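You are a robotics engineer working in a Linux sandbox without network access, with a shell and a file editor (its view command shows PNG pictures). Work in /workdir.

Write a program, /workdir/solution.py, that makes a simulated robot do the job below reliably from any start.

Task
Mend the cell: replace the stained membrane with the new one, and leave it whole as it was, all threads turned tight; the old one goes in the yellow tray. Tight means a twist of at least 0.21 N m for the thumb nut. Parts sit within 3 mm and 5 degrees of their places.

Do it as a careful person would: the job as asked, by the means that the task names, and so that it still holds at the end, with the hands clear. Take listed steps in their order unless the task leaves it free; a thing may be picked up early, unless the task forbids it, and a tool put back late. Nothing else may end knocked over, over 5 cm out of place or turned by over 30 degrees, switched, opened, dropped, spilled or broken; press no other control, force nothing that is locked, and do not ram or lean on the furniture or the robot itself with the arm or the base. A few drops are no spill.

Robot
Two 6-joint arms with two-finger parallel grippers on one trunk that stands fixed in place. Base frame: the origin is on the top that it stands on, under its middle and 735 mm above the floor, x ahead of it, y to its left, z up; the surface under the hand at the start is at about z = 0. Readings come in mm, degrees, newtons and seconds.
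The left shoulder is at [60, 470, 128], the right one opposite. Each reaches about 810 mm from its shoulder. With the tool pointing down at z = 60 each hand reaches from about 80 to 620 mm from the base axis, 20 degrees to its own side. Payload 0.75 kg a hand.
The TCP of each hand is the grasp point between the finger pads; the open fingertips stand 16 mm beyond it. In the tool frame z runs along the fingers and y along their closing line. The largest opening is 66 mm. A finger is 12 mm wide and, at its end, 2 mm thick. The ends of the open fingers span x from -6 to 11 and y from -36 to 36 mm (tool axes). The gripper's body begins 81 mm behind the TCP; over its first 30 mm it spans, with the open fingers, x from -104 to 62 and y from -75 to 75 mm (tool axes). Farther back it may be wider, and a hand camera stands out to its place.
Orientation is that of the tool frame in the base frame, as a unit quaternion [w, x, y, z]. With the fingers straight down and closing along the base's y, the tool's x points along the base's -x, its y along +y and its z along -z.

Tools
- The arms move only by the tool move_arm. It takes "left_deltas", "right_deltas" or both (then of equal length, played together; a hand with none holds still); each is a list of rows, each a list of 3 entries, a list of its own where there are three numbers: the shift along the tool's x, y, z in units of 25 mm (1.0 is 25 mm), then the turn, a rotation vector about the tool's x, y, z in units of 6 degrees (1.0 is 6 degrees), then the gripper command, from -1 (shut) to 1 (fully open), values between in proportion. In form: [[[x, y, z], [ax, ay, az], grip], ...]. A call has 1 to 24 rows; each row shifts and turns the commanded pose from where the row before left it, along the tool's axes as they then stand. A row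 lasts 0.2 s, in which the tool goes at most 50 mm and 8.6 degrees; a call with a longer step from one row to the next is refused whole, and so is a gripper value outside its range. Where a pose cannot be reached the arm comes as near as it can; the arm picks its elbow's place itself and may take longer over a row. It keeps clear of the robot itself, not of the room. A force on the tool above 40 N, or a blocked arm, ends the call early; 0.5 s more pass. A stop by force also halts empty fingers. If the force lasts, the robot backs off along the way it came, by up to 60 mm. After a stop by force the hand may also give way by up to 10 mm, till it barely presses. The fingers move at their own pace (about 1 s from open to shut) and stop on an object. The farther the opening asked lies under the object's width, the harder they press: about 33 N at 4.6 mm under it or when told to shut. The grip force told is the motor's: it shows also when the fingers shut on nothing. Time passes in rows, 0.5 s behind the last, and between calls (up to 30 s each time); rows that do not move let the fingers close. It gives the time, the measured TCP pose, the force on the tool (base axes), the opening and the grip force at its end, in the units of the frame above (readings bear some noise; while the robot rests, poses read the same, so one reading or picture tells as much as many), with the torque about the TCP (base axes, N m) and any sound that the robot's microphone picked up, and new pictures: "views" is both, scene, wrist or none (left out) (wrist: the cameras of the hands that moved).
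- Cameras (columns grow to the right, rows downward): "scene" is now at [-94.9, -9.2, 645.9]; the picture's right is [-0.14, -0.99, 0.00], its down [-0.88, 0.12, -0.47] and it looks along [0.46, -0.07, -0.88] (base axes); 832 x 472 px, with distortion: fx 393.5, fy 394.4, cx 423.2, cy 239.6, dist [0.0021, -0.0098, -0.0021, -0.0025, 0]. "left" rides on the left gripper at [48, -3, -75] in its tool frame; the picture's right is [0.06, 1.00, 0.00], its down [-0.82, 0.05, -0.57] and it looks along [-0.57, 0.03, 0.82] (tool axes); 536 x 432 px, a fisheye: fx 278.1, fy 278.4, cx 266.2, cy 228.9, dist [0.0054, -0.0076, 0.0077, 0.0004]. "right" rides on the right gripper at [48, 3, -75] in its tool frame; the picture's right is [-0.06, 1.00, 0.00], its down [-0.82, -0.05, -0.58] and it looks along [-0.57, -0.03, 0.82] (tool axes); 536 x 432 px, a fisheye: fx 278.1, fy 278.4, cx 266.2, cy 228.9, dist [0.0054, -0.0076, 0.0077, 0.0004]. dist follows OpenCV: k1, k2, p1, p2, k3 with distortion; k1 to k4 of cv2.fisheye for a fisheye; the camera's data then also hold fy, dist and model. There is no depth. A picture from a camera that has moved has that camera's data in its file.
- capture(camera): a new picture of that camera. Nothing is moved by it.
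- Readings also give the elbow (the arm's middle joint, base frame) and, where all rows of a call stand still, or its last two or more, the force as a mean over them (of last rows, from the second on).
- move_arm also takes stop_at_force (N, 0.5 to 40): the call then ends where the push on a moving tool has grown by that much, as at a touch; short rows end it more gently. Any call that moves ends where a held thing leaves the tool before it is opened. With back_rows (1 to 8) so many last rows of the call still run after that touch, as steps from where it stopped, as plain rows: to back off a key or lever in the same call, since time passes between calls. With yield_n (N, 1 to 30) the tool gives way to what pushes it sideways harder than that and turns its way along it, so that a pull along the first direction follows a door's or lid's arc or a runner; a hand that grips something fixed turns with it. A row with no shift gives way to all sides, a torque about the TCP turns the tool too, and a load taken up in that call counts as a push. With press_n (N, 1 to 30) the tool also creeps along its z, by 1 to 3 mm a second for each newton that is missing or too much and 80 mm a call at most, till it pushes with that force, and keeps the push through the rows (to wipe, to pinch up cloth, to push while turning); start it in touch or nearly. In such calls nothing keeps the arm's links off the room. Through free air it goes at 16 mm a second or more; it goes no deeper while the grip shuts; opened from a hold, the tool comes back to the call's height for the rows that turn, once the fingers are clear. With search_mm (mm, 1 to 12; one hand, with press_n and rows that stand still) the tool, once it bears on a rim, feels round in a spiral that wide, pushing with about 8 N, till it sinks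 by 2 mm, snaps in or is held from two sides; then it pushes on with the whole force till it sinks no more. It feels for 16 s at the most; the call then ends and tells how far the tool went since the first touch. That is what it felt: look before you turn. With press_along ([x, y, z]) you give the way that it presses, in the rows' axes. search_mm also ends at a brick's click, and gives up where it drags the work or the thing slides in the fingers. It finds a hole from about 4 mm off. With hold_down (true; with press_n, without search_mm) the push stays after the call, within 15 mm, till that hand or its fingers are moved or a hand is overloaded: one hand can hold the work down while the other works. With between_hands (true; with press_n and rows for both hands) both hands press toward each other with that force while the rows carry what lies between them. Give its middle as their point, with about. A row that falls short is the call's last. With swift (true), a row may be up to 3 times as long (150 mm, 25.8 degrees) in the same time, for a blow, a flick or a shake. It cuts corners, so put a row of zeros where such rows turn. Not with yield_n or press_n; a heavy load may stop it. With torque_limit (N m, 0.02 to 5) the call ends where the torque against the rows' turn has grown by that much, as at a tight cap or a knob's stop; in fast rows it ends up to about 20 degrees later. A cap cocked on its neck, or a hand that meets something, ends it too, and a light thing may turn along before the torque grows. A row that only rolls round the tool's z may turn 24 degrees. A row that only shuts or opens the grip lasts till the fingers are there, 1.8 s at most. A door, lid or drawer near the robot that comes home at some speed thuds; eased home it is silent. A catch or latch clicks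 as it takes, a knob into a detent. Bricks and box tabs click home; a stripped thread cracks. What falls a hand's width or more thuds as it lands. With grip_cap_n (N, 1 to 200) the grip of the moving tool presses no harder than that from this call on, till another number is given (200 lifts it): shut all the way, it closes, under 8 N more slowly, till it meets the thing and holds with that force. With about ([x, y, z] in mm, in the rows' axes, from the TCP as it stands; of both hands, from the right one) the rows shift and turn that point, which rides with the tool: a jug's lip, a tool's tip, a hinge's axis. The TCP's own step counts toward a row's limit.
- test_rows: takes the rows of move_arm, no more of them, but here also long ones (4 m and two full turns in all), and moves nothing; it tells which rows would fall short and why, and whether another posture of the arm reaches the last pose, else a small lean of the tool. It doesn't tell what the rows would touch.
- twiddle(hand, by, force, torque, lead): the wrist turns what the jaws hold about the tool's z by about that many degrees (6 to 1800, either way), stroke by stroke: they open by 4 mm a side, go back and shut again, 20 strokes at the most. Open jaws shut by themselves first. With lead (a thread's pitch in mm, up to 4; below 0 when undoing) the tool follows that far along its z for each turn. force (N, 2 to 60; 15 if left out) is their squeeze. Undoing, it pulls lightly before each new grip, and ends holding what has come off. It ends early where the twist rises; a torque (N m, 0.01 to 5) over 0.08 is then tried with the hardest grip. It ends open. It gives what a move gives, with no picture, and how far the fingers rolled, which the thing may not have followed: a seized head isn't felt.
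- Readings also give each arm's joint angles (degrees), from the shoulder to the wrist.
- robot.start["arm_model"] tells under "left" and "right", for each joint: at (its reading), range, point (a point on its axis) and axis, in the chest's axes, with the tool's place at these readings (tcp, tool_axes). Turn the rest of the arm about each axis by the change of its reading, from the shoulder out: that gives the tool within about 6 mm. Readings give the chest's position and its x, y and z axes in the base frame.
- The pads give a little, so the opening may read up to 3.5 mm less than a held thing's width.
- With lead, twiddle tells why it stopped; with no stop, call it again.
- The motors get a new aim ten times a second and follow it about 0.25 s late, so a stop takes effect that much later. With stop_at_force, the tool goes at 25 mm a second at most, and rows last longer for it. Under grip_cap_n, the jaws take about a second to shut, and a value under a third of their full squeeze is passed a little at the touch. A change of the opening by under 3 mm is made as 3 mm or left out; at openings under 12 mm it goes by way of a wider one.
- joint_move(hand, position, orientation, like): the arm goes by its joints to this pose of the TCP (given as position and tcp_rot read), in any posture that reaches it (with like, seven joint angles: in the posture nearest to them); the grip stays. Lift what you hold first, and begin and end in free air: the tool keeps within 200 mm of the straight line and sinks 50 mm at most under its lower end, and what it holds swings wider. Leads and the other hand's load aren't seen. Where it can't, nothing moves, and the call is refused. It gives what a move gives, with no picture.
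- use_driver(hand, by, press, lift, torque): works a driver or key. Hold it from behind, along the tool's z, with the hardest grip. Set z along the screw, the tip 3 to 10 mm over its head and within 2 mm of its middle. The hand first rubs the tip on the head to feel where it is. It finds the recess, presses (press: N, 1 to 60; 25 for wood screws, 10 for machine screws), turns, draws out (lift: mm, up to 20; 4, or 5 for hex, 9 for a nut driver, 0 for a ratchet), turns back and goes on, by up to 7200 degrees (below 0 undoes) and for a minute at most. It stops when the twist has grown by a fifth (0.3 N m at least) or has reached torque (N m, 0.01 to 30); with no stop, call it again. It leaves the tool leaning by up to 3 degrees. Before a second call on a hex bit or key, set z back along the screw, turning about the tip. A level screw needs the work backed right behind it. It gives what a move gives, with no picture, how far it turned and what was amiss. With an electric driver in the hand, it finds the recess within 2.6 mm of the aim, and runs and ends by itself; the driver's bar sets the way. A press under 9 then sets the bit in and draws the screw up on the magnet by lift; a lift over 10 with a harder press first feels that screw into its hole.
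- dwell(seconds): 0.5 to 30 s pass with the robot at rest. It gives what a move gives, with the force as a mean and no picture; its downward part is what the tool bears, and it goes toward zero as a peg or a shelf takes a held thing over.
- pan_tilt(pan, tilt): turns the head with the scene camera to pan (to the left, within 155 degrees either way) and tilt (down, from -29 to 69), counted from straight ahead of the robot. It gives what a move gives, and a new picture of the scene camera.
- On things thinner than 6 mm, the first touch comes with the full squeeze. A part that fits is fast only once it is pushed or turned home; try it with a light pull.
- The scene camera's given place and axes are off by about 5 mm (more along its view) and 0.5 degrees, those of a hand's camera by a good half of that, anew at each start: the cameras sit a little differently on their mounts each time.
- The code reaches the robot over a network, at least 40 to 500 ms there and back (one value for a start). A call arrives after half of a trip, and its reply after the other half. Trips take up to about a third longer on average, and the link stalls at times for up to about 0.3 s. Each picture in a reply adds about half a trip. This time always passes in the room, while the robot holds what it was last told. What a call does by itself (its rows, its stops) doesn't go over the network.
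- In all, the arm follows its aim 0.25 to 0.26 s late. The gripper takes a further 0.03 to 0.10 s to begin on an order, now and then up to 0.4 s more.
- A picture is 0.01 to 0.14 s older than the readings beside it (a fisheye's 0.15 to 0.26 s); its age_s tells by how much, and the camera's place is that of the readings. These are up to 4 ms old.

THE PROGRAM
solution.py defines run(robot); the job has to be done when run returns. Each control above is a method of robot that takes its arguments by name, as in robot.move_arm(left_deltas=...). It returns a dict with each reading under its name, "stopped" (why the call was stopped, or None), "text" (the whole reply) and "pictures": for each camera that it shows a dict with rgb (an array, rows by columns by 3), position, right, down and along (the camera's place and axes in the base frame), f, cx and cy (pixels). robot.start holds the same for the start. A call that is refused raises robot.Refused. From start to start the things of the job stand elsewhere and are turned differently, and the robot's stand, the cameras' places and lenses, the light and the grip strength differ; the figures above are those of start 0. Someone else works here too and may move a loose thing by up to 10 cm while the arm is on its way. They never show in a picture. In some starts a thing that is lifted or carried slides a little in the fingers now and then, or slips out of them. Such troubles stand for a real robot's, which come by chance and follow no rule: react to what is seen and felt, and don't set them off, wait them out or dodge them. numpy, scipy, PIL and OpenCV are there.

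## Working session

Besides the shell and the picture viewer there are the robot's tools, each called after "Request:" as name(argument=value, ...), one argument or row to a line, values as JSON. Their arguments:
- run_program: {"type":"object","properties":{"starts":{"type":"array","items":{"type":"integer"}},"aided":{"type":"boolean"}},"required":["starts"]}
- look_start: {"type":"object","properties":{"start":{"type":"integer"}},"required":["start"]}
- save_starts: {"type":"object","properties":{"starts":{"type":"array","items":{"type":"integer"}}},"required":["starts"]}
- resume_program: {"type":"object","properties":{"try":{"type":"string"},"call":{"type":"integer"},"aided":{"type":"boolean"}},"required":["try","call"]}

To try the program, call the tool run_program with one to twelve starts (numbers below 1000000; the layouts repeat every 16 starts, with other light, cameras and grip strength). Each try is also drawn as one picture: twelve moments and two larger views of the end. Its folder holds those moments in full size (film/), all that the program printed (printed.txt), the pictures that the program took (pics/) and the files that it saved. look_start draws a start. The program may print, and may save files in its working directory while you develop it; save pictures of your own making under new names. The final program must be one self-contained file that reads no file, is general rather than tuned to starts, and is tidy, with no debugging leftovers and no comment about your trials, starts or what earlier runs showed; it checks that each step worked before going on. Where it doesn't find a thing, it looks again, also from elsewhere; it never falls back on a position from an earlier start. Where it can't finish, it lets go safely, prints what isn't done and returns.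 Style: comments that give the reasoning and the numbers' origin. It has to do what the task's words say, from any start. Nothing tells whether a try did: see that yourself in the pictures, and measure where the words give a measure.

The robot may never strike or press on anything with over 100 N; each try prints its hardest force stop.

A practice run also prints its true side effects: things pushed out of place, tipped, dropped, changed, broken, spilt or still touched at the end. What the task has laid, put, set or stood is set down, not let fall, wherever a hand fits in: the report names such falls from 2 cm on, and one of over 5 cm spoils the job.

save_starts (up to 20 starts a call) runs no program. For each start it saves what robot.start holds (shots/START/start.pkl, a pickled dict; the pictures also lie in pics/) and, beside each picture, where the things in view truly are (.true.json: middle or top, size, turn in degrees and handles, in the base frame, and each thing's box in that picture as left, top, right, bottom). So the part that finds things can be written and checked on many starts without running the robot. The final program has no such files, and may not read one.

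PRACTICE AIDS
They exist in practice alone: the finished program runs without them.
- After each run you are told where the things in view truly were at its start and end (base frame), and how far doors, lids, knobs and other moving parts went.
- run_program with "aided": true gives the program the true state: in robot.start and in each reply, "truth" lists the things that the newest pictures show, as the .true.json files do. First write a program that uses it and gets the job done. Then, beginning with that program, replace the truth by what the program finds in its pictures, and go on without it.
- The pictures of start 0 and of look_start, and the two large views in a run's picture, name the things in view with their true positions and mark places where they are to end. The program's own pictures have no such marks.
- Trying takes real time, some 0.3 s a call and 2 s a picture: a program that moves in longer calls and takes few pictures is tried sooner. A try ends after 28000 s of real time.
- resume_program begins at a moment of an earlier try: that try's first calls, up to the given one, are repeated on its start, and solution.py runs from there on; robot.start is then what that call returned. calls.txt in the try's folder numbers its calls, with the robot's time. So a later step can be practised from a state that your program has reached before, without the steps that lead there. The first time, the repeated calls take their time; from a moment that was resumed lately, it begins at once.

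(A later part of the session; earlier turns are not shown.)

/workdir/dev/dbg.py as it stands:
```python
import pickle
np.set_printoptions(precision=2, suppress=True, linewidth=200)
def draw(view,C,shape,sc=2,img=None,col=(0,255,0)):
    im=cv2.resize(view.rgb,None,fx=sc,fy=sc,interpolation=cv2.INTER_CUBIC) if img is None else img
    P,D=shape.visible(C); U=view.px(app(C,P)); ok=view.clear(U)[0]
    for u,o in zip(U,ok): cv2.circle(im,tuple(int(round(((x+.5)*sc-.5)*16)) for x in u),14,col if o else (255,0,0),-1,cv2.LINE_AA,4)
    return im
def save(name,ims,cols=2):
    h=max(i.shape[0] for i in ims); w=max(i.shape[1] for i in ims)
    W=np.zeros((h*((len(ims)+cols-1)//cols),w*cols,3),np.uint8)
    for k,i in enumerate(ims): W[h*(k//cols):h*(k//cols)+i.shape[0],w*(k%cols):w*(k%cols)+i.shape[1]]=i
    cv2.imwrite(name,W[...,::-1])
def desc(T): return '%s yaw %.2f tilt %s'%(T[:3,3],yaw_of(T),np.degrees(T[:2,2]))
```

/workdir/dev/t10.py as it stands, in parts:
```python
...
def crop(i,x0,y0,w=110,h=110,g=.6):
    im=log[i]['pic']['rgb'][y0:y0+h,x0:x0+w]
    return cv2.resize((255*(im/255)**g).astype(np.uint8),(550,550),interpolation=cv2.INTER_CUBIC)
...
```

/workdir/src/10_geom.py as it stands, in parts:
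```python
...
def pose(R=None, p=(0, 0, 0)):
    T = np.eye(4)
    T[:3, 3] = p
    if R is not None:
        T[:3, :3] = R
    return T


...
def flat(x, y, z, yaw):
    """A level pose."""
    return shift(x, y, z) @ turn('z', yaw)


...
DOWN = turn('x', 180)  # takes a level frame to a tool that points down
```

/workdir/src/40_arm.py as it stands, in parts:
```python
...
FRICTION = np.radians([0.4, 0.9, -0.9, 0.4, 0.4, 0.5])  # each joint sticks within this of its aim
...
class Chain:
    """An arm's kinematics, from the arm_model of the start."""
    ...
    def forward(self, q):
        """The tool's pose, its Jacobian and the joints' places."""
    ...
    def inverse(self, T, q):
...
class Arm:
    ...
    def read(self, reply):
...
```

```bash
cd /workdir && cut -c1-190 runs/010_start16/printed.txt | grep -v "look cell OK\|roll 330\|jaws 40" | head -230
```

```text
[0 0] STEP 0 find the cell, the tray and the new membrane
[3 8]   spot cell 0.56 (0.31) [316.5 -65.1   1. ] yaw 89.5 z 0 
[4 12]   spot yellow tray 0.71 (0.41) [ 232.6 -300.1    0.2] yaw 89.5 z 0 
[5 14]   spot new membrane 0.44 (0.09) [158.2 156.   18.1] yaw 123.6 z 18 true [153.0, 152.0] z18.0 yaw -56.0 tilt 0
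[7 22]   mount True 0.90 [ 46.8   4.5 -77. ]
[8 22]   spot cell 0.57 (0.21) [308.4 -53.9   3.5] yaw 90.0 z 0 
[17 36] STEP 1 take off a thumb nut
[25 58]   settle True 5 err [-0.3  0.   0.1] [ 0.1  0.1 -0.2] trim [-1.2  0.9  7.6] [1.1 0.2 0.2]
[26 60]   roll 194 -> 164.4 at [309.3 -12.5 108.5] F [ 1.3  1.9 -0.9] Mz 0.05 open 42.0
[27 61]   jaws 0 -> 26.4 33.1 at [308.9 -12.2 108.7] F [-1.5 -2.6  0.2] Mz 0.12
[29 66]   roll -330 -> -164.2 at [309.5 -12.2 110.5] F [ -1.6  -1.4 -16.6] Mz -0.08 open 26.4
[33 72]   jaws 0 -> 26.4 32.9 at [309.1 -12.2 109. ] F [2.1 4.6 1. ] Mz 0.08
[35 77]   roll -330 -> -164.6 at [309.7 -12.3 111.1] F [ -1.8  -3.  -17.2] Mz -0.13 open 26.4
[39 84]   jaws 0 -> 26.8 32.4 at [308.7 -12.4 109.2] F [-0.2 -1.2 -0.2] Mz 0.07
[41 88]   roll -330 -> -164.4 at [309.6 -12.4 111.2] F [  1.5   3.8 -15.3] Mz -0.09 open 26.4
[45 95]   jaws 0 -> 26.4 33.1 at [309.  -12.5 110.7] F [0.9 3.  1.1] Mz 0.02
[47 100]   roll -330 -> -164.6 at [309.4 -12.4 113.1] F [  4.3   8.8 -12.8] Mz -0.09 open 26.4
[51 106]   jaws 0 -> 26.4 32.8 at [308.7 -12.4 110.8] F [ 5.4 10.7  0.5] Mz 0.06
[53 111]   roll -330 -> -164.4 at [309.3 -12.4 113.3] F [ -0.4  -0.2 -15.7] Mz -0.1 open 26.4
[57 118]   jaws 0 -> 26.4 33.1 at [308.8 -12.5 112.6] F [2.7 5.9 0.2] Mz 0.12
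[59 122]   roll -330 -> -164.4 at [309.1 -12.6 115. ] F [ -0.6  -0.3 -16. ] Mz -0.08 open 26.4
[63 129]   jaws 0 -> 26.6 32.8 at [309.1 -12.1 114.6] F [ 2.9  5.  -0.2] Mz -0.04
[65 134]   roll -330 -> -164.4 at [309.3 -11.7 128.4] F [ 3.7  8.9 -1.8] Mz -0.05 open 26.4
[67 136]   roll 136 -> -29.6 at [309.4 -11.9 143.1] F [4.6 8.  1.3] Mz 0.08 open 26.4
[68 136]   measure thumb nut OK q 0.74 m 0.75 [-1.2  0.2 -0.5] [-0.  1. -0.] at [309.6 -10.8 120.3] true [311.0, -10.0] z119.0 yaw -83.0 tilt 2
[69 136]   room 52 [164.  60.] 90
[71 141]   measure thumb nut OK q 0.69 m 0.70 [-0.1 -0.   0.1] [0.2 0.3 0. ] at [164.5  58.5  31. ] true [166.0, 59.0] z31.0 yaw -84.0 tilt 1
[75 152]   settle True 3 err [ 0.2 -0.8 -1.6] [-0.1 -0.1 -0.1] trim [-3.8  1.4  7.3] [1.1 0.9 0.1]
[76 154]   lower 1 [0.2 0.5 0.1] [0.1 0.2 0.1] F [ 2.4  7.6 10.9]
[78 156]   jaws 38 -> 38.4 0.1 at [163.9  59.8  22.7] F [ 2.6  9.6 -0.3] Mz -0.05
[80 158]   look thing OK q 0.83 n 50 chi 2 [-0.4 -0.6  1. ] [-0.   0.1  0. ] [164.4  59.9   0.4]
[80 158] STEP 2 take off a thumb nut
[86 173]   settle True 3 err [-0.2  0.1 -1.4] [-0.1  0.1 -0.1] trim [-1.4  0.1  3.1] [0.5 0.3 0.1]
[87 175]   roll 200 -> 164.3 at [ 309.3 -117.4  109.8] F [-0.6  0.  -0.8] Mz 0.05 open 41.6
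[88 177]   jaws 0 -> 26.4 32.7 at [ 308.5 -118.   109.8] F [-1.8 -4.1  0.5] Mz 0.15
[90 181]   roll -330 -> -164.3 at [ 308.4 -117.8  111.7] F [  0.7   1.8 -13.5] Mz -0.14 open 26.4
[94 188]   jaws 0 -> 26.4 32.9 at [ 309.  -116.5  109.7] F [ 3.8  5.1 -0.4] Mz 0.11
[96 192]   roll -330 -> -164.4 at [ 309.6 -116.9  112.2] F [  0.8   0.7 -18.9] Mz -0.12 open 26.4
[100 199]   jaws 0 -> 26.8 33.5 at [ 309.1 -116.1  111.9] F [ 3.2  4.4 -0.3] Mz 0.07
[102 203]   roll -330 -> -164.3 at [ 310.2 -116.2  114.2] F [  2.8   4.4 -19.3] Mz -0.15 open 26.6
[106 210]   jaws 0 -> 26.4 32.8 at [ 308.9 -116.2  111.6] F [4.9 8.  0.9] Mz -0.03
[108 214]   roll -330 -> -164.5 at [ 309.  -117.3  115.4] F [  1.7   3.5 -16.4] Mz -0.1 open 26.4
[112 221]   jaws 0 -> 26.4 32.8 at [ 308.8 -116.2  113.6] F [ 0.4 -0.5 -0.4] Mz 0.01
[114 225]   roll -330 -> -164.3 at [ 309.8 -116.5  115.8] F [  4.7   5.4 -18.2] Mz -0.13 open 26.4
[118 232]   jaws 0 -> 26.8 32.7 at [ 309.3 -115.5  114.9] F [-0.6  1.8 -0.7] Mz -0.04
[120 237]   roll -330 -> -164.1 at [ 310.3 -116.2  117.1] F [  1.9   3.7 -21. ] Mz -0.11 open 26.4
[124 244]   jaws 0 -> 26.4 32.7 at [ 308.8 -117.7  115.8] F [ 1.1  1.9 -0.6] Mz 0.09
[126 248]   roll -330 -> -164.5 at [ 308.  -118.6  127.7] F [ 1.5  2.8 -2.8] Mz -0.08 open 26.4
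[128 251]   roll 130 -> -36.4 at [ 307.4 -118.2  140.3] F [-2.6 -1.  -4.6] Mz 0.07 open 26.4
[129 251]   measure thumb nut OK q 0.77 m 0.78 [ 0.1  0.2 -0.6] [-0.1  0.4 -0. ] at [ 307.4 -118.6  117.3] true [309.0, -117.0] z115.0 yaw -79.0 tilt 0
[130 251]   room -52 [ 192. -158.] 90
[132 255]   measure thumb nut OK q 0.71 m 0.80 [-0.1  0.  -0.2] [ 0.   0.1 -0. ] at [ 189.9 -160.    32.9] true [192.0, -158.0] z31.0 yaw -80.0 tilt 1
[134 260]   settle True 1 err [-1.4 -0.1 -1.2] [-0.2  0.4 -0.1] trim [-1.4  0.1  3.1] [0.5 0.3 0.1]
[137 265]   lower 3 [-4.5  2.7  0.9] [0.9 1.  0.1] F [ 2.   1.  23.5]
[139 267]   jaws 38 -> 38.4 0.0 at [ 195.3 -154.3   24.5] F [ 0.6  2.7 -1.9] Mz 0.01
[141 269]   look thing OK q 0.74 n 50 chi 8 [0.  1.1 2.2] [ 0.1  0.1 -0. ] [ 195.2 -154.1    0.6]
[141 269] STEP 3 take off the clamp plate
[148 282]   settle True 2 err [ 0.3  0.8 -0.1] [ 0.3 -0.1 -0. ] trim [-1.5  0.4  4. ] [0.6 0.3 0. ]
[149 284]   jaws 0 -> 55.4 32.6 at [308.7 -68.6  94.3] F [-0.9 -0.7  0.2] Mz 0.03
[151 287]   measure clamp plate OK q 0.82 m 0.76 [-0.6 -0.1 -0.3] [ 0.4 -0.7  0.1] at [308.8 -64.3 115.1] true [310.0, -64.0] z115.0 yaw -90.0 tilt 0
[152 287]   room pile [  92. -168.] 90
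[154 292]   measure clamp plate OK q 0.80 m 0.73 [ 0.  -0.1  0. ] [-0.2  0.  -0.1] at [  93.1 -172.    32. ] true [95.0, -170.0] z32.0 yaw -90.0 tilt 1
[158 303]   settle True 3 err [-0.1 -0.3  0.6] [-0.1 -0.2  0.2] trim [-4.   1.6  3.5] [ 0.6  1.  -0.1]
[159 305]   lower 1 [-2.  -0.5 -2.1] [-0.1  0.1 -0.1] F [ 0.9 -2.4 10.2]
[161 307]   jaws 66 -> 66.0 0.1 at [  92.1 -172.4   15.5] F [-0.2  3.7 -1.3] Mz -0.03
[163 309]   look thing OK q 0.82 n 90 chi 5 [ 2.6 -0.3 -1.3] [ 0.  -0.2  0.1] [  92.8 -167.8   -0.5]
[163 309] STEP 4 take off the cover block
[171 327]   settle True 3 err [ 0.7 -0.3  0.3] [ 0.  -0.2 -0. ] trim [-2.2  0.9  5.6] [0.9 0.2 0.1]
[172 328]   jaws 0 -> 53.2 32.7 at [308.2 -68.5  82.5] F [3.  4.9 0.1] Mz 0.01
[174 332]   measure cover block OK q 0.84 m 0.82 [-0.8 -0.2 -0. ] [-0.1 -0.   0. ] at [309.  -65.9 116.4] true [310.0, -65.0] z116.0 yaw -90.0 tilt 0
[176 336]   measure cover block OK q 0.81 m 0.88 [ 0.  -0.1 -0.1] [ 0.  -0.  -0.1] at [  92.8 -170.8   40.6] true [95.0, -169.0] z40.0 yaw -90.0 tilt 0
[180 347]   settle True 3 err [ 0.  -0.6  0.3] [-0.   0.1 -0.2] trim [-4.4  2.   3.8] [0.7 0.9 0.1]
[181 349]   lower 1 [-0.3 -0.1 -0.5] [-0.  -0.1  0. ] F [-2.1 -4.5 15.3]
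[183 351]   jaws 64 -> 64.2 0.1 at [  92.7 -169.1   29.1] F [-0.9  2.7 -0.6] Mz -0.05
[185 353]   look thing OK q 0.88 n 90 chi 1 [ 2.1 -0.8  0.4] [-0.   0.1 -0.3] [  93.5 -166.6    8.3]
[185 353] STEP 5 take off the feed spacer
[191 365]   settle True 1 err [ 1.7 -0.6  0.6] [ 0.2 -0.5  0.2] trim [-4.4  2.   3.8] [0.7 0.9 0.1]
[192 366]   jaws 0 -> 50.8 32.8 at [307.  -68.3  70.5] F [2.3 3.6 0.7] Mz -0.01
[194 370]   measure feed spacer OK q 0.85 m 0.77 [-0.6 -0.2  0.1] [-0.   0.3  0.1] at [308.2 -66.7 117. ] true [310.0, -65.0] z116.0 yaw -90.0 tilt 0
[196 374]   measure feed spacer OK q 0.84 m 0.80 [-0.1  0.  -0. ] [ 0.1 -0.  -0. ] at [  91.2 -167.4   54.5] true [94.0, -165.0] z54.0 yaw -90.0 tilt 0
[199 382]   settle True 2 err [ 0.8 -0.1  0.2] [-0.  -0.1 -0. ] trim [-5.   0.7  4. ] [0.4 1.1 0.1]
[200 384]   lower 1 [-1.   0.6  0. ] [ 0.  -0.1  0. ] F [-1.3  0.9 18.4]
[202 386]   jaws 62 -> 61.8 0.2 at [  92.4 -169.6   40.6] F [-0.1 -2.2 -1.6] Mz 0.01
[204 388]   look thing OK q 0.91 n 122 chi 3 [ 1.6 -0.5  0.7] [-0.   0.3 -0. ] [  93.4 -166.4   24.5]
[204 388] STEP 6 take off the seal frame
[212 406]   settle True 3 err [ 0.6 -0.5 -0.3] [ 0.1 -0.1 -0.1] trim [-2.6  2.4  6.3] [0.9 0.2 0.4]
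[213 408]   jaws 0 -> 48.8 33.2 at [307.4 -68.9  65.4] F [ 0.7 -0.1 -0.1] Mz 0.01
[215 411]   measure seal frame OK q 0.83 m 0.87 [-0.7 -0.2  0.3] [ 0.3  0.3 -0.1] at [308.8 -65.6 118.7] true [311.0, -64.0] z117.0 yaw -90.0 tilt 0
[217 416]   measure seal frame OK q 0.82 m 0.82 [ 0.  -0.  -0.1] [0.3 0.  0. ] at [  94.1 -166.8   62.7] true [97.0, -165.0] z61.0 yaw -90.0 tilt 1
[220 424]   settle True 2 err [-0.7 -0.5 -0.2] [ 0.1  0.1 -0.2] trim [-4.   1.5  5.3] [0.5 0.9 0.2]
[221 425]   lower 1 [-0.1 -0.6 -0.2] [ 0.  -0.2 -0.5] F [ 1.6  1.3 16.4]
[223 427]   jaws 60 -> 59.8 0.1 at [  93.9 -168.8   48.1] F [-0.6  1.3 -0.6] Mz -0.03
[225 430]   look thing OK q 0.89 n 122 chi 0 [ 1.  -0.2  0.2] [-0.  -0.   0.2] [  94.1 -165.7   31.2]
[225 430] STEP 7 lay the stained membrane in the tray
[232 444]   settle True 2 err [0.5 1.2 0. ] [ 0.4 -0.4 -0.2] trim [-3.4  1.4  6.9] [0.7 0.4 0.4]
[233 446]   jaws 0 -> 46.8 32.9 at [307.4 -69.6  59.2] F [1.5 4.  0. ] Mz -0.04
[235 450]   measure stained membrane OK q 0.87 m 0.87 [-0.4 -0.1  0.4] [0.1 0.5 0. ] at [309.5 -67.  119.6] true [312.0, -65.0] z118.0 yaw -90.0 tilt 1
[236 452]   spot yellow tray 0.70 (0.39) [ 225.1 -299.6    0.2] yaw 89.5 z 0 
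[238 457]   measure stained membrane OK q 0.84 m 0.91 [ 0.  -0.1 -0.5] [-0.2 -0.5  0.1] at [ 221.  -299.    39.6] true [227.0, -295.0] z39.0 yaw -90.0 tilt 1
[241 465]   settle True 2 err [-0.2 -0.3 -0.5] [-0.1 -0.2 -0. ] trim [-1.6  0.9  2.8] [0.2 0.5 0.3]
[242 467]   lower 1 [-1.4  0.3 -0.7] [-0.1  0.2 -0. ] F [ 1.9  0.1 15.6]
[244 469]   jaws 58 -> 57.8 0.1 at [ 223.8 -303.3   20.9] F [ 0.6  1.7 -3.4] Mz -0.06
[246 471]   look thing OK q 0.88 n 128 chi 2 [-0.3  0.1 -0.8] [0.1 0.1 0. ] [ 225.1 -301.     3.6]
[246 471] STEP 8 put on the new membrane
[249 477]   mount True 0.97 [ 45.4  -1.4 -71.8]
[250 477]   spot new membrane 0.79 (0.06) [151.7 147.1  18.1] yaw 124.7 z 18 true [153.0, 152.0] z18.0 yaw -56.0 tilt 0
[250 477]   look thing OK q 0.90 n 88 chi 0 [0.  0.  0.1] [ 0.5  0.9 -0. ] [151.6 149.7  18. ]
[252 481]   look thing OK q 0.88 n 88 chi 0 [-0.1  0.9  0.2] [-0.   0.2 -0.3] [151.3 149.4  18.1]
[254 483]   look thing OK q 0.82 n 88 chi 0 [-0.2  0.2 -0.2] [-0.2  0.   0.1] [151.3 149.2  17.9]
[257 490]   settle True 2 err [-0.2 -0.6 -0.2] [-0.   0.1  0.1] trim [-0.9 -1.4 -0. ] [-0.2  0.5 -0. ]
[258 492]   jaws 0 -> 46.8 32.5 at [149.8 151.8  35.3] F [0.  2.  0.7] Mz -0.04
[260 494]   measure new membrane OK q 0.74 m 0.74 [ 0.2 -0.2 -0.3] [-0.   0.3 -0. ] at [151.8 148.   56.4] true [154.0, 150.0] z56.0 yaw -56.0 tilt 0
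[261 494]   room between [160. -60.] 90
[263 499]   measure new membrane OK q 0.82 m 0.77 [0.1 0.  0.1] [ 0.  -0.2 -0.1] at [157.8 -58.2  28.1] true [160.0, -57.0] z28.0 yaw -92.0 tilt 1
[267 510]   settle True 3 err [-0.6 -0.8  0.2] [-0.3  0.1  0. ] trim [-0.8 -2.7  7.1] [-1.   0.3 -0. ]
[268 512]   lower 1 [ 0.4  0.5 -0.9] [0.1 0.1 0.1] F [-0.5 -0.3  5. ]
[270 514]   jaws 58 -> 57.8 0.0 at [159.6 -57.1  17.1] F [ 1.  -7.7 -1.3] Mz -0.03
[272 516]   look thing OK q 0.92 n 88 chi 0 [ 1.1 -0.2 -0.9] [-0.   0.   0.1] [159.6 -58.9  -0. ]
[285 539]   spot new membrane 0.83 (0.04) [160.2 -59.4  -0.2] yaw 88.7 z 0 true [162.0, -57.0] z0.0 yaw -91.0 tilt 0
[285 539]   look thing OK q 0.92 n 88 chi 0 [ 0.  0. -0.] [-0. -0. -0.] [160.2 -59.4  -0. ]
[287 542]   look thing OK q 0.91 n 88 chi 2 [-0.9  0.1 -0.6] [-0.   0.  -0.1] [160.  -60.2  -0.5]
[289 544]   look thing OK q 0.90 n 88 chi 3 [-0.3  0.5 -0.8] [0.  0.2 0.1] [159.6 -60.5  -0.5]
[295 561]   settle True 5 err [-0.5 -0.5  0.5] [-0.  -0.1 -0.1] trim [-5.1  2.2  4.6] [0.8 1.  0.2]
[296 562]   jaws 0 -> 46.8 33.3 at [160.1 -63.1  16.7] F [-0.3  0.5 -0.1] Mz 0.1
[298 564]   measure new membrane OK q 0.81 m 0.84 [-0.4 -0.2 -0.4] [0.1 0.2 0.1] at [160.7 -59.8  36.5] true [163.0, -57.0] z36.0 yaw -91.0 tilt 0
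[300 568]   measure new membrane OK q 0.77 m 0.80 [-0.1 -0.  -0.1] [-0.2 -0.1  0.1] at [306.4 -68.3 112.7] true [309.0, -66.0] z112.0 yaw -90.0 tilt 1
[303 577]   settle True 3 err [0.2 0.4 1.7] [ 0.2 -0.  -0. ] trim [-3.1  1.9  7.8] [1.2 0.2 0.3]
[304 577]   measure new membrane OK q 0.76 m 0.81 [-0.  -0.1  0. ] [-0.1  0.  -0.1] at [307.6 -67.5 100.9] true [310.0, -65.0] z100.0 yaw -90.0 tilt 0
[309 592]   settle True 5 err [0.4 0.1 0.5] [ 0.1 -0.   0.1] trim [-2.9  0.4  6.2] [1.  0.2 0.2]
[312 602] STOPPED stopped in row 16 (right hand): the force on the tool passed its limit at 42 N (the readings are from after the stop); the commanded pose is now the measured one
[312 602]   lower 1 [ 0.8  0.  37.8] [-1.  -1.9 -0.1] F [-4.3 -7.4 -2.2]
[312 602] EXC Traceback (most recent call last):
  File "solution.py", line 1379, in run
    say('STEP',k,what); step()
                        ~~~~^^
  File "solution.py", line 1170, in plate_on
    self.slide_home(arm)
    ~~~~~~~~~~~~~~~^^^^^
  File "solution.py", line 1209, in slide_home
    self.lower(arm, T)
    ~~~~~~~~~~^^^^^^^^
  File "solution.py", line 1308, in <lambda>
    f=getattr(cls,name); setattr(cls,name,lambda s,*a,**k:g(f,s,*a,**k))
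                                                          ~^^^^^^^^^^^^
  File "solution.py", line 1340, in _
    try: return f(s,arm,T)
                ~^^^^^^^^^
  File "solution.py", line 1107, in lower
    arm.go(shift(z=-beyond) @ T @ inv(arm.hold), step=4, rest=1)
    ~~~~~~^^^^^^^^^^^^^^^^^^^^^^^^^^^^^^^^^^^^^^^^^^^^^^^^^^^^^^
  File "solution.py", line 763, in go
    self.play(poses[1:] + poses[-1:] * rest)
    ~~~~~~~~~^^^^^^^^^^^^^^^^^^^^^^^^^^^^^^^
  File "solution.py", line 739, in play
    raise Trouble(stopped)
<run_path>.Trouble: stopped in row 16 (right hand): the force on the tool passed its limit at 42 N (the readings are from after the stop); the commanded pose is now the measured one
```

```bash
cd /workdir && cut -c1-220 runs/010_start17/printed.txt | sed -n 15,50p
```

```text
[22 52]   look cell OK q 0.72 n 223 chi 2 [ 1.2 -0.7  0.6] [-0.   0.2  0. ] [260.   33.7   0.1]
[24 56]   look cell OK q 0.72 n 218 chi 3 [-0.5 -0.7 -0.1] [-0.1  0.1  0. ] [261.1  34.5  -0.1]
[26 61]   look cell OK q 0.72 n 235 chi 4 [0.9 0.1 0.7] [-0.1 -0.2 -0. ] [261.4  35.2   0.1]
[28 64]   look cell OK q 0.71 n 159 chi 9 [0.1 0.  0.2] [ 0.1 -0.3  0.2] [261.6  34.8   0. ]
[29 64] STEP 1 take off a thumb nut
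[32 73]   look cell OK q 0.63 n 219 chi 1 [ 0.   0.3 -0.3] [ 0.   0.  -0.1] [261.3  34.8  -0.2]
[35 82]   settle True 2 err [0.3 0.5 0.9] [-0.  -0.1 -0. ] trim [-0.3 -1.4  3.3] [-0.6 -0.1 -0. ]
[36 84] TEXT left hand out of reach, approached as far as the arm can: row 7 (row 7: joint 6 at its end (1 is at the shoulder); short by 2.0 mm and 4.0 degrees)
[36 84]   roll 194 -> -175.0 at [262.3  85.4 107.4] F [ 2.2 -2.  -1.1] Mz 0.11 open 42.0
[37 85]   jaws 0 -> 26.4 33.4 at [261.8  85.9 107.5] F [ 1.4 -2.3 -0.2] Mz 0.05
[39 90]   roll -330 -> 154.3 at [261.3  85.8 110.2] F [  1.6  -1.6 -17.5] Mz -0.11 open 26.4
[41 92]   jaws 40 -> 40.4 0.1 at [262.2  84.  109.6] F [ 4.6 -9.2 -0.2] Mz -0.1
[42 93]   roll 11 -> 144.5 at [261.7  84.1 109.7] F [ 2.4 -3.  -1.1] Mz 0.09 open 40.4
[43 94]   jaws 0 -> 26.4 33.2 at [260.9  84.1 109.9] F [ 3.  -6.4 -0.2] Mz 0.14
[45 96] TEXT left hand out of reach, approached as far as the arm can: row 2 (row 2: joint 6 at its end (1 is at the shoulder); short by 1.0 mm and 13.0 degrees)
[45 96]   roll -330 -> 174.9 at [262.5  84.1 110.1] F [  0.    1.5 -26.9] Mz -0.09 open 26.3
[47 99]   jaws 40 -> 40.4 0.2 at [262.1  83.4 109.7] F [ 5.4 -7.5 -0.4] Mz -0.08
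[48 100] TEXT left hand out of reach, approached as far as the arm can: row 1 (row 1: joint 6 at its end (1 is at the shoulder); short by 1.0 mm and 10.0 degrees)
[48 100]   roll -10 -> 175.1 at [261.4  83.6 109.6] F [ 4.2 -6.5 -1.6] Mz -0.14 open 40.4
[49 101]   jaws 0 -> 26.5 33.1 at [262.2  84.9 109.6] F [ 3.3 -6.2  0.4] Mz -0.01
[51 103] TEXT left hand out of reach, approached as far as the arm can: row 1 (row 1: joint 6 at its end (1 is at the shoulder); short by 1.0 mm and 22.0 degrees)
[51 103]   roll -330 -> 175.2 at [262.4  85.  110.7] F [  1.8  -4.5 -19.8] Mz -0.05 open 26.5
[53 105]   jaws 40 -> 39.5 0.1 at [261.1  85.8 110.6] F [ 1.3 -3.6 -1.9] Mz -0.15
[54 106] TEXT left hand out of reach, approached as far as the arm can: row 1 (row 1: joint 6 at its end (1 is at the shoulder); short by 1.0 mm and 10.0 degrees)
[54 106]   roll -10 -> 175.2 at [261.1  85.9 110.7] F [ 0.6 -1.6 -2.4] Mz -0.04 open 39.5
[55 107]   jaws 0 -> 26.5 33.3 at [261.9  85.8 110.8] F [ 3.  -7.3  0.5] Mz -0.12
[57 109] TEXT left hand out of reach, approached as far as the arm can: row 1 (row 1: joint 6 at its end (1 is at the shoulder); short by 1.0 mm and 22.0 degrees)
[57 109]   roll -330 -> 175.1 at [262.2  86.4 112.1] F [ -2.6   1.2 -25.9] Mz 0.01 open 26.5
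[59 111]   jaws 40 -> 39.5 0.2 at [261.5  85.6 112.2] F [-0.1 -2.  -1.4] Mz -0.01
[60 112] TEXT left hand out of reach, approached as far as the arm can: row 1 (row 1: joint 6 at its end (1 is at the shoulder); short by 1.0 mm and 10.0 degrees)
[60 112]   roll -10 -> 175.2 at [262.   84.7 112.2] F [ 4.1 -8.4 -0.9] Mz -0.07 open 39.5
[61 114]   jaws 0 -> 26.5 33.3 at [262.2  85.2 112.2] F [ 1.5 -3.   0.3] Mz -0.03
[63 116] TEXT left hand out of reach, approached as far as the arm can: row 1 (row 1: joint 6 at its end (1 is at the shoulder); short by 1.0 mm and 22.0 degrees)
[63 116]   roll -330 -> 175.2 at [262.3  85.7 113.7] F [ -2.8   2.4 -21.6] Mz 0.01 open 26.5
[65 118]   jaws 40 -> 39.5 0.1 at [263.2  84.1 113.6] F [ 3.7 -8.3  1. ] Mz -0.05
[66 119] TEXT left hand out of reach, approached as far as the arm can: row 1 (row 1: joint 6 at its end (1 is at the shoulder); short by 1.0 mm and 10.0 degrees)
```

```bash
cd /workdir && ls runs/010_start16/pics | tail -30; cat dev/mont.py; tail -12 runs/010_start16/calls.txt | cut -c1-300
```

```text
301_left.json
301_left.png
302_scene.json
302_scene.png
304_left.json
304_left.png
313_left.json
313_left.png
317_right.json
317_right.png
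319_right.json
319_right.png
321_right.json
321_right.png
323_right.json
323_right.png
325_right.json
325_right.png
327_right.json
327_right.png
329_right.json
329_right.png
331_right.json
331_right.png
341_right.json
341_right.png
343_right.json
343_right.png
347_right.json
347_right.png
import sys
from PIL import Image, ImageDraw
out=sys.argv[1]; cols=int(sys.argv[2]); sc=float(sys.argv[3]); fs=sys.argv[4:]
ims=[Image.open(f).convert('RGB') for f in fs]
w=int(max(i.width for i in ims)*sc); h=int(max(i.height for i in ims)*sc)
W=Image.new('RGB',(w*cols,h*((len(ims)+cols-1)//cols)))
for k,(i,f) in enumerate(zip(ims,fs)):
    i=i.resize((int(i.width*sc),int(i.height*sc)),Image.LANCZOS)
    ImageDraw.Draw(i).text((4,4),f.split('/')[-1],fill=(255,0,255))
    W.paste(i,(w*(k%cols),h*(k//cols)))
W.save(out)
301 571.0 s move_arm
302 574.0 s move_arm
303 577.0 s move_arm
304 577.0 s capture
305 580.5 s move_arm
306 583.4 s move_arm
307 586.4 s move_arm
308 589.4 s move_arm
309 592.4 s move_arm
310 595.3 s move_arm
311 598.3 s move_arm
312 602.0 s move_arm
```

View /workdir/runs/010_start16/film.png

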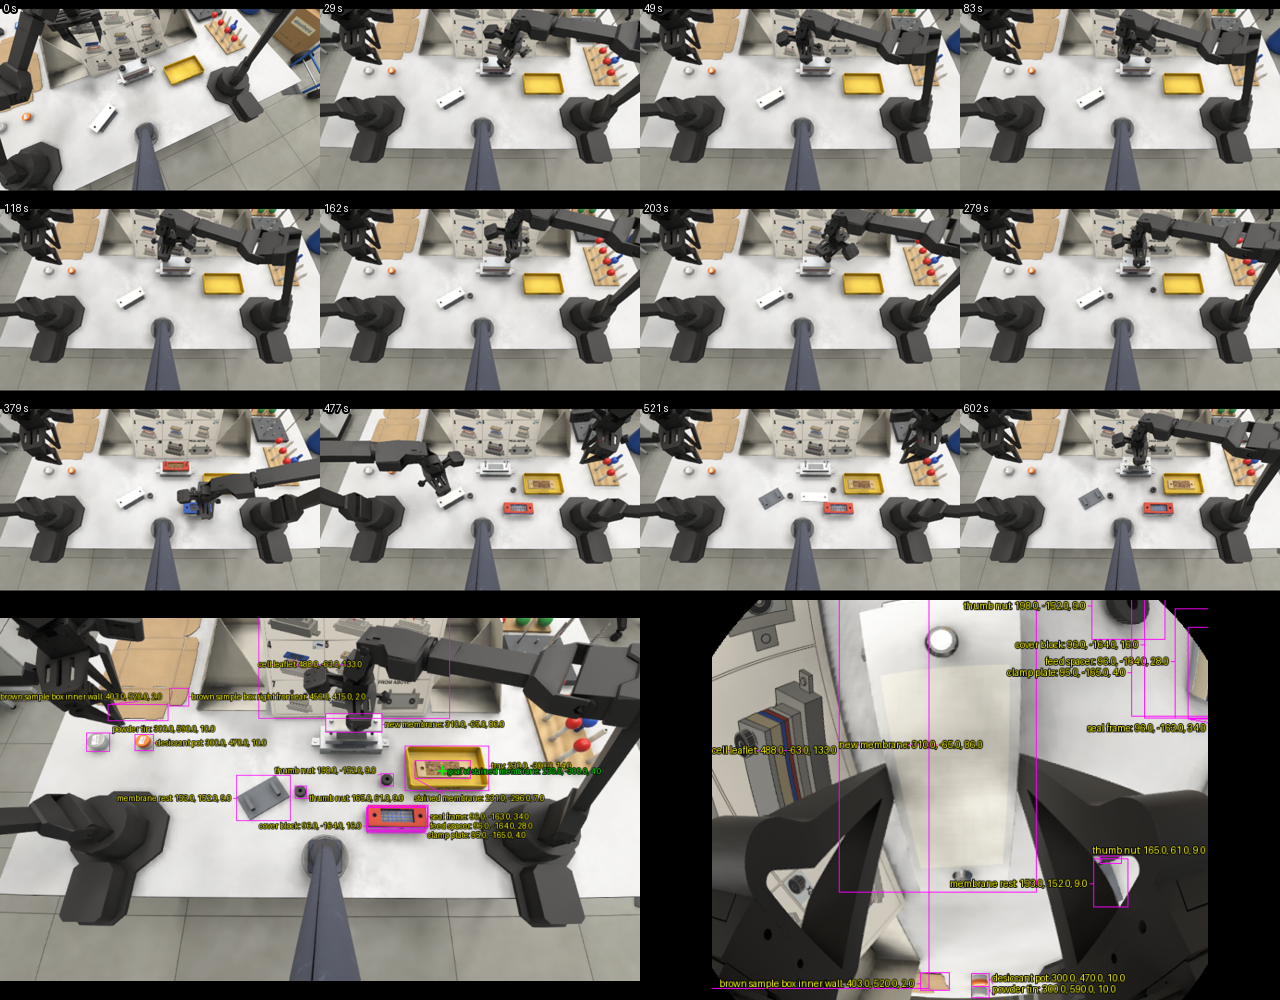

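```bash
cd /workdir && python3 -c "
from PIL import Image
fs=['317','319','321','323','325']
ims=[Image.open('runs/010_start16/pics/%s_right.png'%f).convert('RGB') for f in fs]
W=Image.new('RGB',(536*3,432*2))
for k,i in enumerate(ims): W.paste(i,(536*(k%3),432*(k//3)))
W.paste(Image.open('runs/010_start16/pics/347_right.png'),(1072,432))
W.save('pics/m.png')"
```

```text
(no output)
```

View /workdir/pics/m.png

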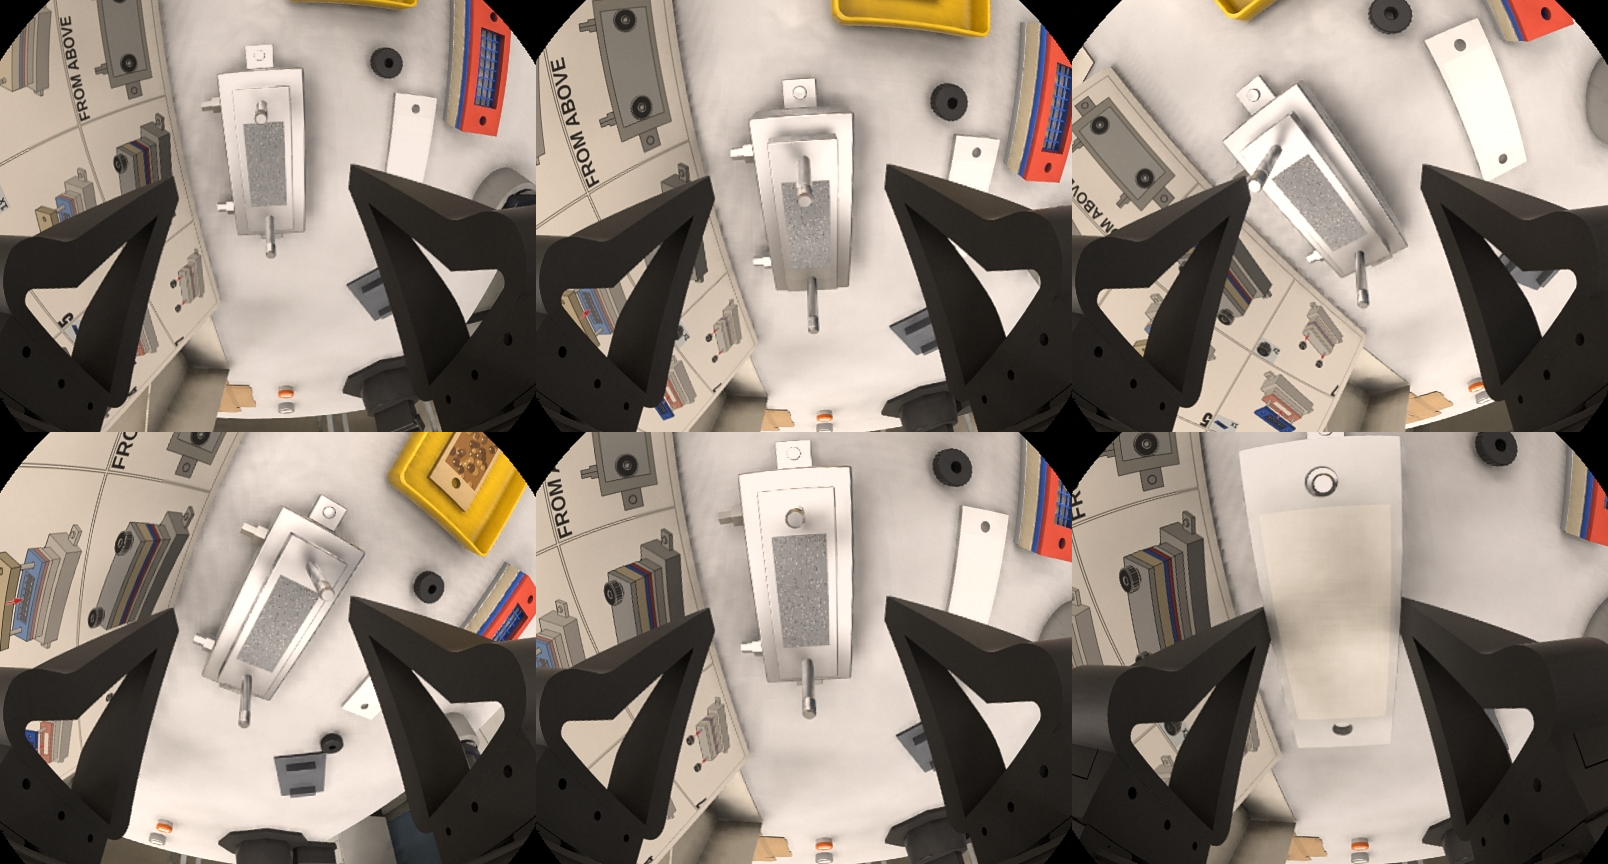

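```bash
cd /workdir && python3 -c "
from PIL import Image
def c(f,b,s=7): return Image.open('runs/010_start16/pics/%s_right.png'%f).convert('RGB').crop(b).resize(((b[2]-b[0])*s,(b[3]-b[1])*s),Image.BICUBIC)
ims=[c('319',(250,265,305,345)),c('321',(165,130,230,210)),c('321',(265,240,315,320)),c('325',(250,215,300,295))]
W=Image.new('RGB',(sum(i.width for i in ims),560)); x=0
for i in ims: W.paste(i,(x,0)); x+=i.width
W.save('pics/m.png')"
```

```text
(no output)
```

View /workdir/pics/m.png

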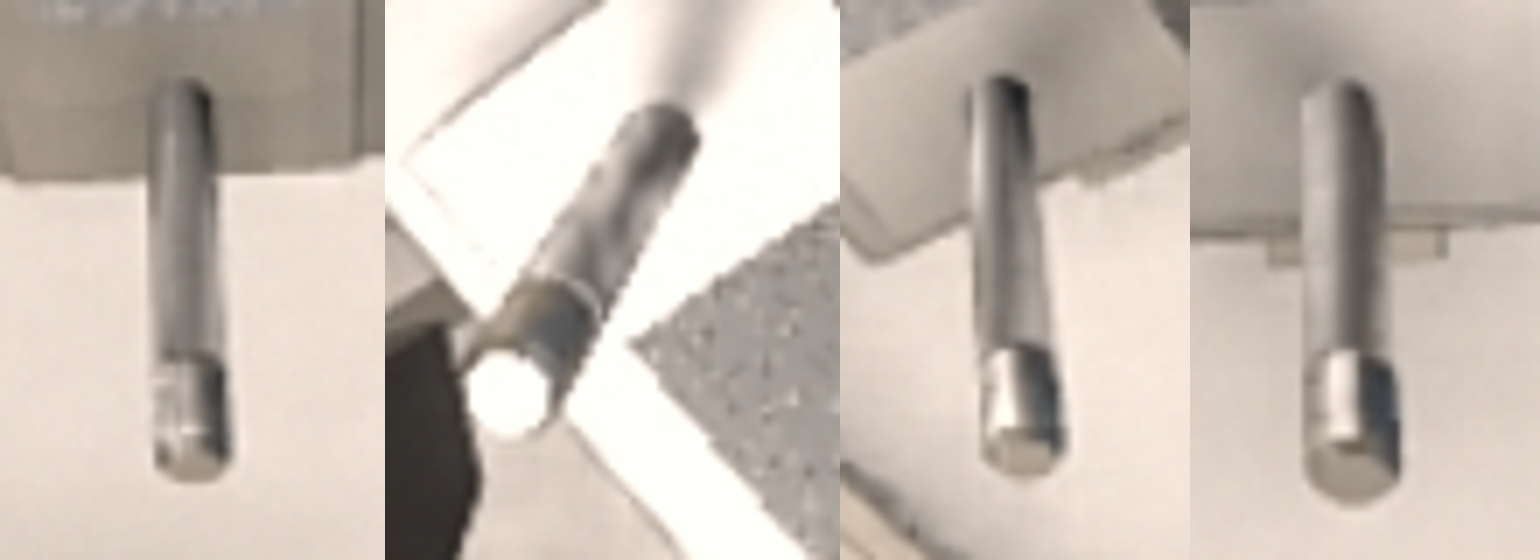

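```bash
cd /workdir && cat > dev/t17.py <<'E'
exec(open('dev/lib.py').read())
s=pickle.load(open('shots/0/start.pkl','rb'))
for side in('left','right'):
    c=Chain(s['arm_model'][side],pose(np.array(s['chest axes']).T,s['chest position']))
    print(side,np.degrees(c.q0),'\n',c.axes,c.T0[:3,2],np.degrees(c.limits).T)
    T=flat(310,0,130,90 if side=='left' else -90)@DOWN
    q=c.inverse(T,c.q0); F,J,_=c.forward(q); print(np.degrees(q)); print(J[:3]*np.abs(FRICTION)); print(J@FRICTION)
# nut radius
L=pickle.load(open('runs/010_start16/log.pkl','rb'))
print([(l['tag'],l['call'],l.get('name')) for l in L][:14], L[0]['pic'].keys())
E
python3 dev/t17.py; cat dev/lib.py; sed -n 1,12p dev/t14.py; ls runs/010_start16/pics | head -20; cat runs/010_start16/pics/347_right.json
```

```text
left [ 61.28  24.61  47.26   0.04 109.43  60.89] 
 [[ 0.    0.   -1.  ]
 [ 0.88  0.48  0.  ]
 [ 0.88  0.48  0.  ]
 [-0.46  0.83 -0.31]
 [ 0.88  0.48 -0.  ]
 [ 0.01 -0.02  1.  ]] [-0.01  0.02 -1.  ] [[-175. -104.    2. -175. -105. -175.]
 [ 175.   70.  178.  175.  126.  175.]]
[ 62.01  38.18  51.29  -0.03  90.56 -28.04]
[[-3.28  0.01 -1.45 -1.23 -0.65  0.  ]
 [-1.74 -0.03  2.73 -0.65  1.23  0.  ]
 [-0.   -8.36 -4.71 -0.    0.    0.  ]]
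[-3.7  -3.93 -3.65  0.    0.01  0.  ]
right [39.96  4.88 79.64  0.06 96.64 39.65] 
 [[ 0.    0.    1.  ]
 [-0.64  0.77  0.  ]
 [-0.64  0.77  0.  ]
 [ 0.76  0.64  0.1 ]
 [-0.64  0.77  0.  ]
 [-0.02 -0.01 -1.  ]] [-0.02 -0.01 -1.  ] [[-175. -104.    2. -175. -105. -175.]
 [ 175.   70.  178.  175.  126.  175.]]
[ 62.    38.24  51.19  -0.02  90.6  -28.05]
[[-3.28  0.01 -1.45 -1.23 -0.65  0.  ]
 [ 1.74  0.03 -2.73  0.65 -1.23  0.  ]
 [ 0.   -8.36 -4.71  0.    0.   -0.  ]]
[-3.7   3.93 -3.65 -0.    0.01 -0.  ]
[('cell', 8, None), ('cell', 10, None), ('cell', 12, None), ('cell', 14, None), ('cell', 16, None), ('cell', 19, None), ('held', 68, 'thumb nut'), ('held', 71, 'thumb nut'), ('thing', 80, None), ('cell', 82, None), ('held', 129, 'thumb nut'), ('held', 132, 'thumb nut'), ('thing', 141, None), ('cell', 143, None)] dict_keys(['position', 'right', 'down', 'along', 'f', 'cx', 'cy', 'fy', 'dist', 'model', 'age_s'])
import glob
for _f in sorted(glob.glob('/workdir/src/*.py'))+['/workdir/dev/dbg.py']: exec(compile(open(_f).read(),_f,'exec'))
exec(open('dev/lib.py').read())
names='bl bw bz tl tw tz nr nz nb br'.split()
p0=np.array([156,68,30,202,23,6,13.5,102,91,4.5])
PL=[(48,42,48),(50,48,54),(52,54,61),(54,61,77),(56,77,85)]
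def mk(p,n=5):
    d=dict(zip(names,p)); S=Shape()
    S.rectangle(d['bl'],d['bw'],d['bz']); S.box(d['bl'],d['bw'],0,d['bz'])
    S.rectangle(d['tl'],d['tw'],d['tz'],step=4); S.box(d['tl'],d['tw'],0,d['tz'])
    S.box(132,44,d['bz'],42)
    for w,z0,z1 in PL[:n]: S.box(132,w,z0,z1); S.rectangle(132,w,z1)
    for u in (-52,52): S.ring(u,d['nr'],d['nz']); S.ring(u,d['br'],d['nz']);S.ring(u,d['nr'],d['nb']); S.cylinder(u,d['nr'],d['nb'],d['nz'])
    return S
000_left.json
000_left.png
000_right.json
000_right.png
000_scene.json
000_scene.png
004_scene.json
004_scene.png
005_scene.json
005_scene.png
006_scene.json
006_scene.png
009_right.json
009_right.png
010_right.json
010_right.png
012_right.json
012_right.png
015_right.json
015_right.png
{"position": [303.0, -113.4, 190.5], "right": [-0.998, 0.0644, -0.0028], "down": [0.0493, 0.7901, 0.6109], "along": [0.0415, 0.6095, -0.7916], "f": 278.1, "cx": 266.2, "cy": 228.9, "fy": 278.4, "dist": [0.0054, -0.0076, 0.0077, 0.0004], "model": "fisheye", "age_s": 0.201}
```

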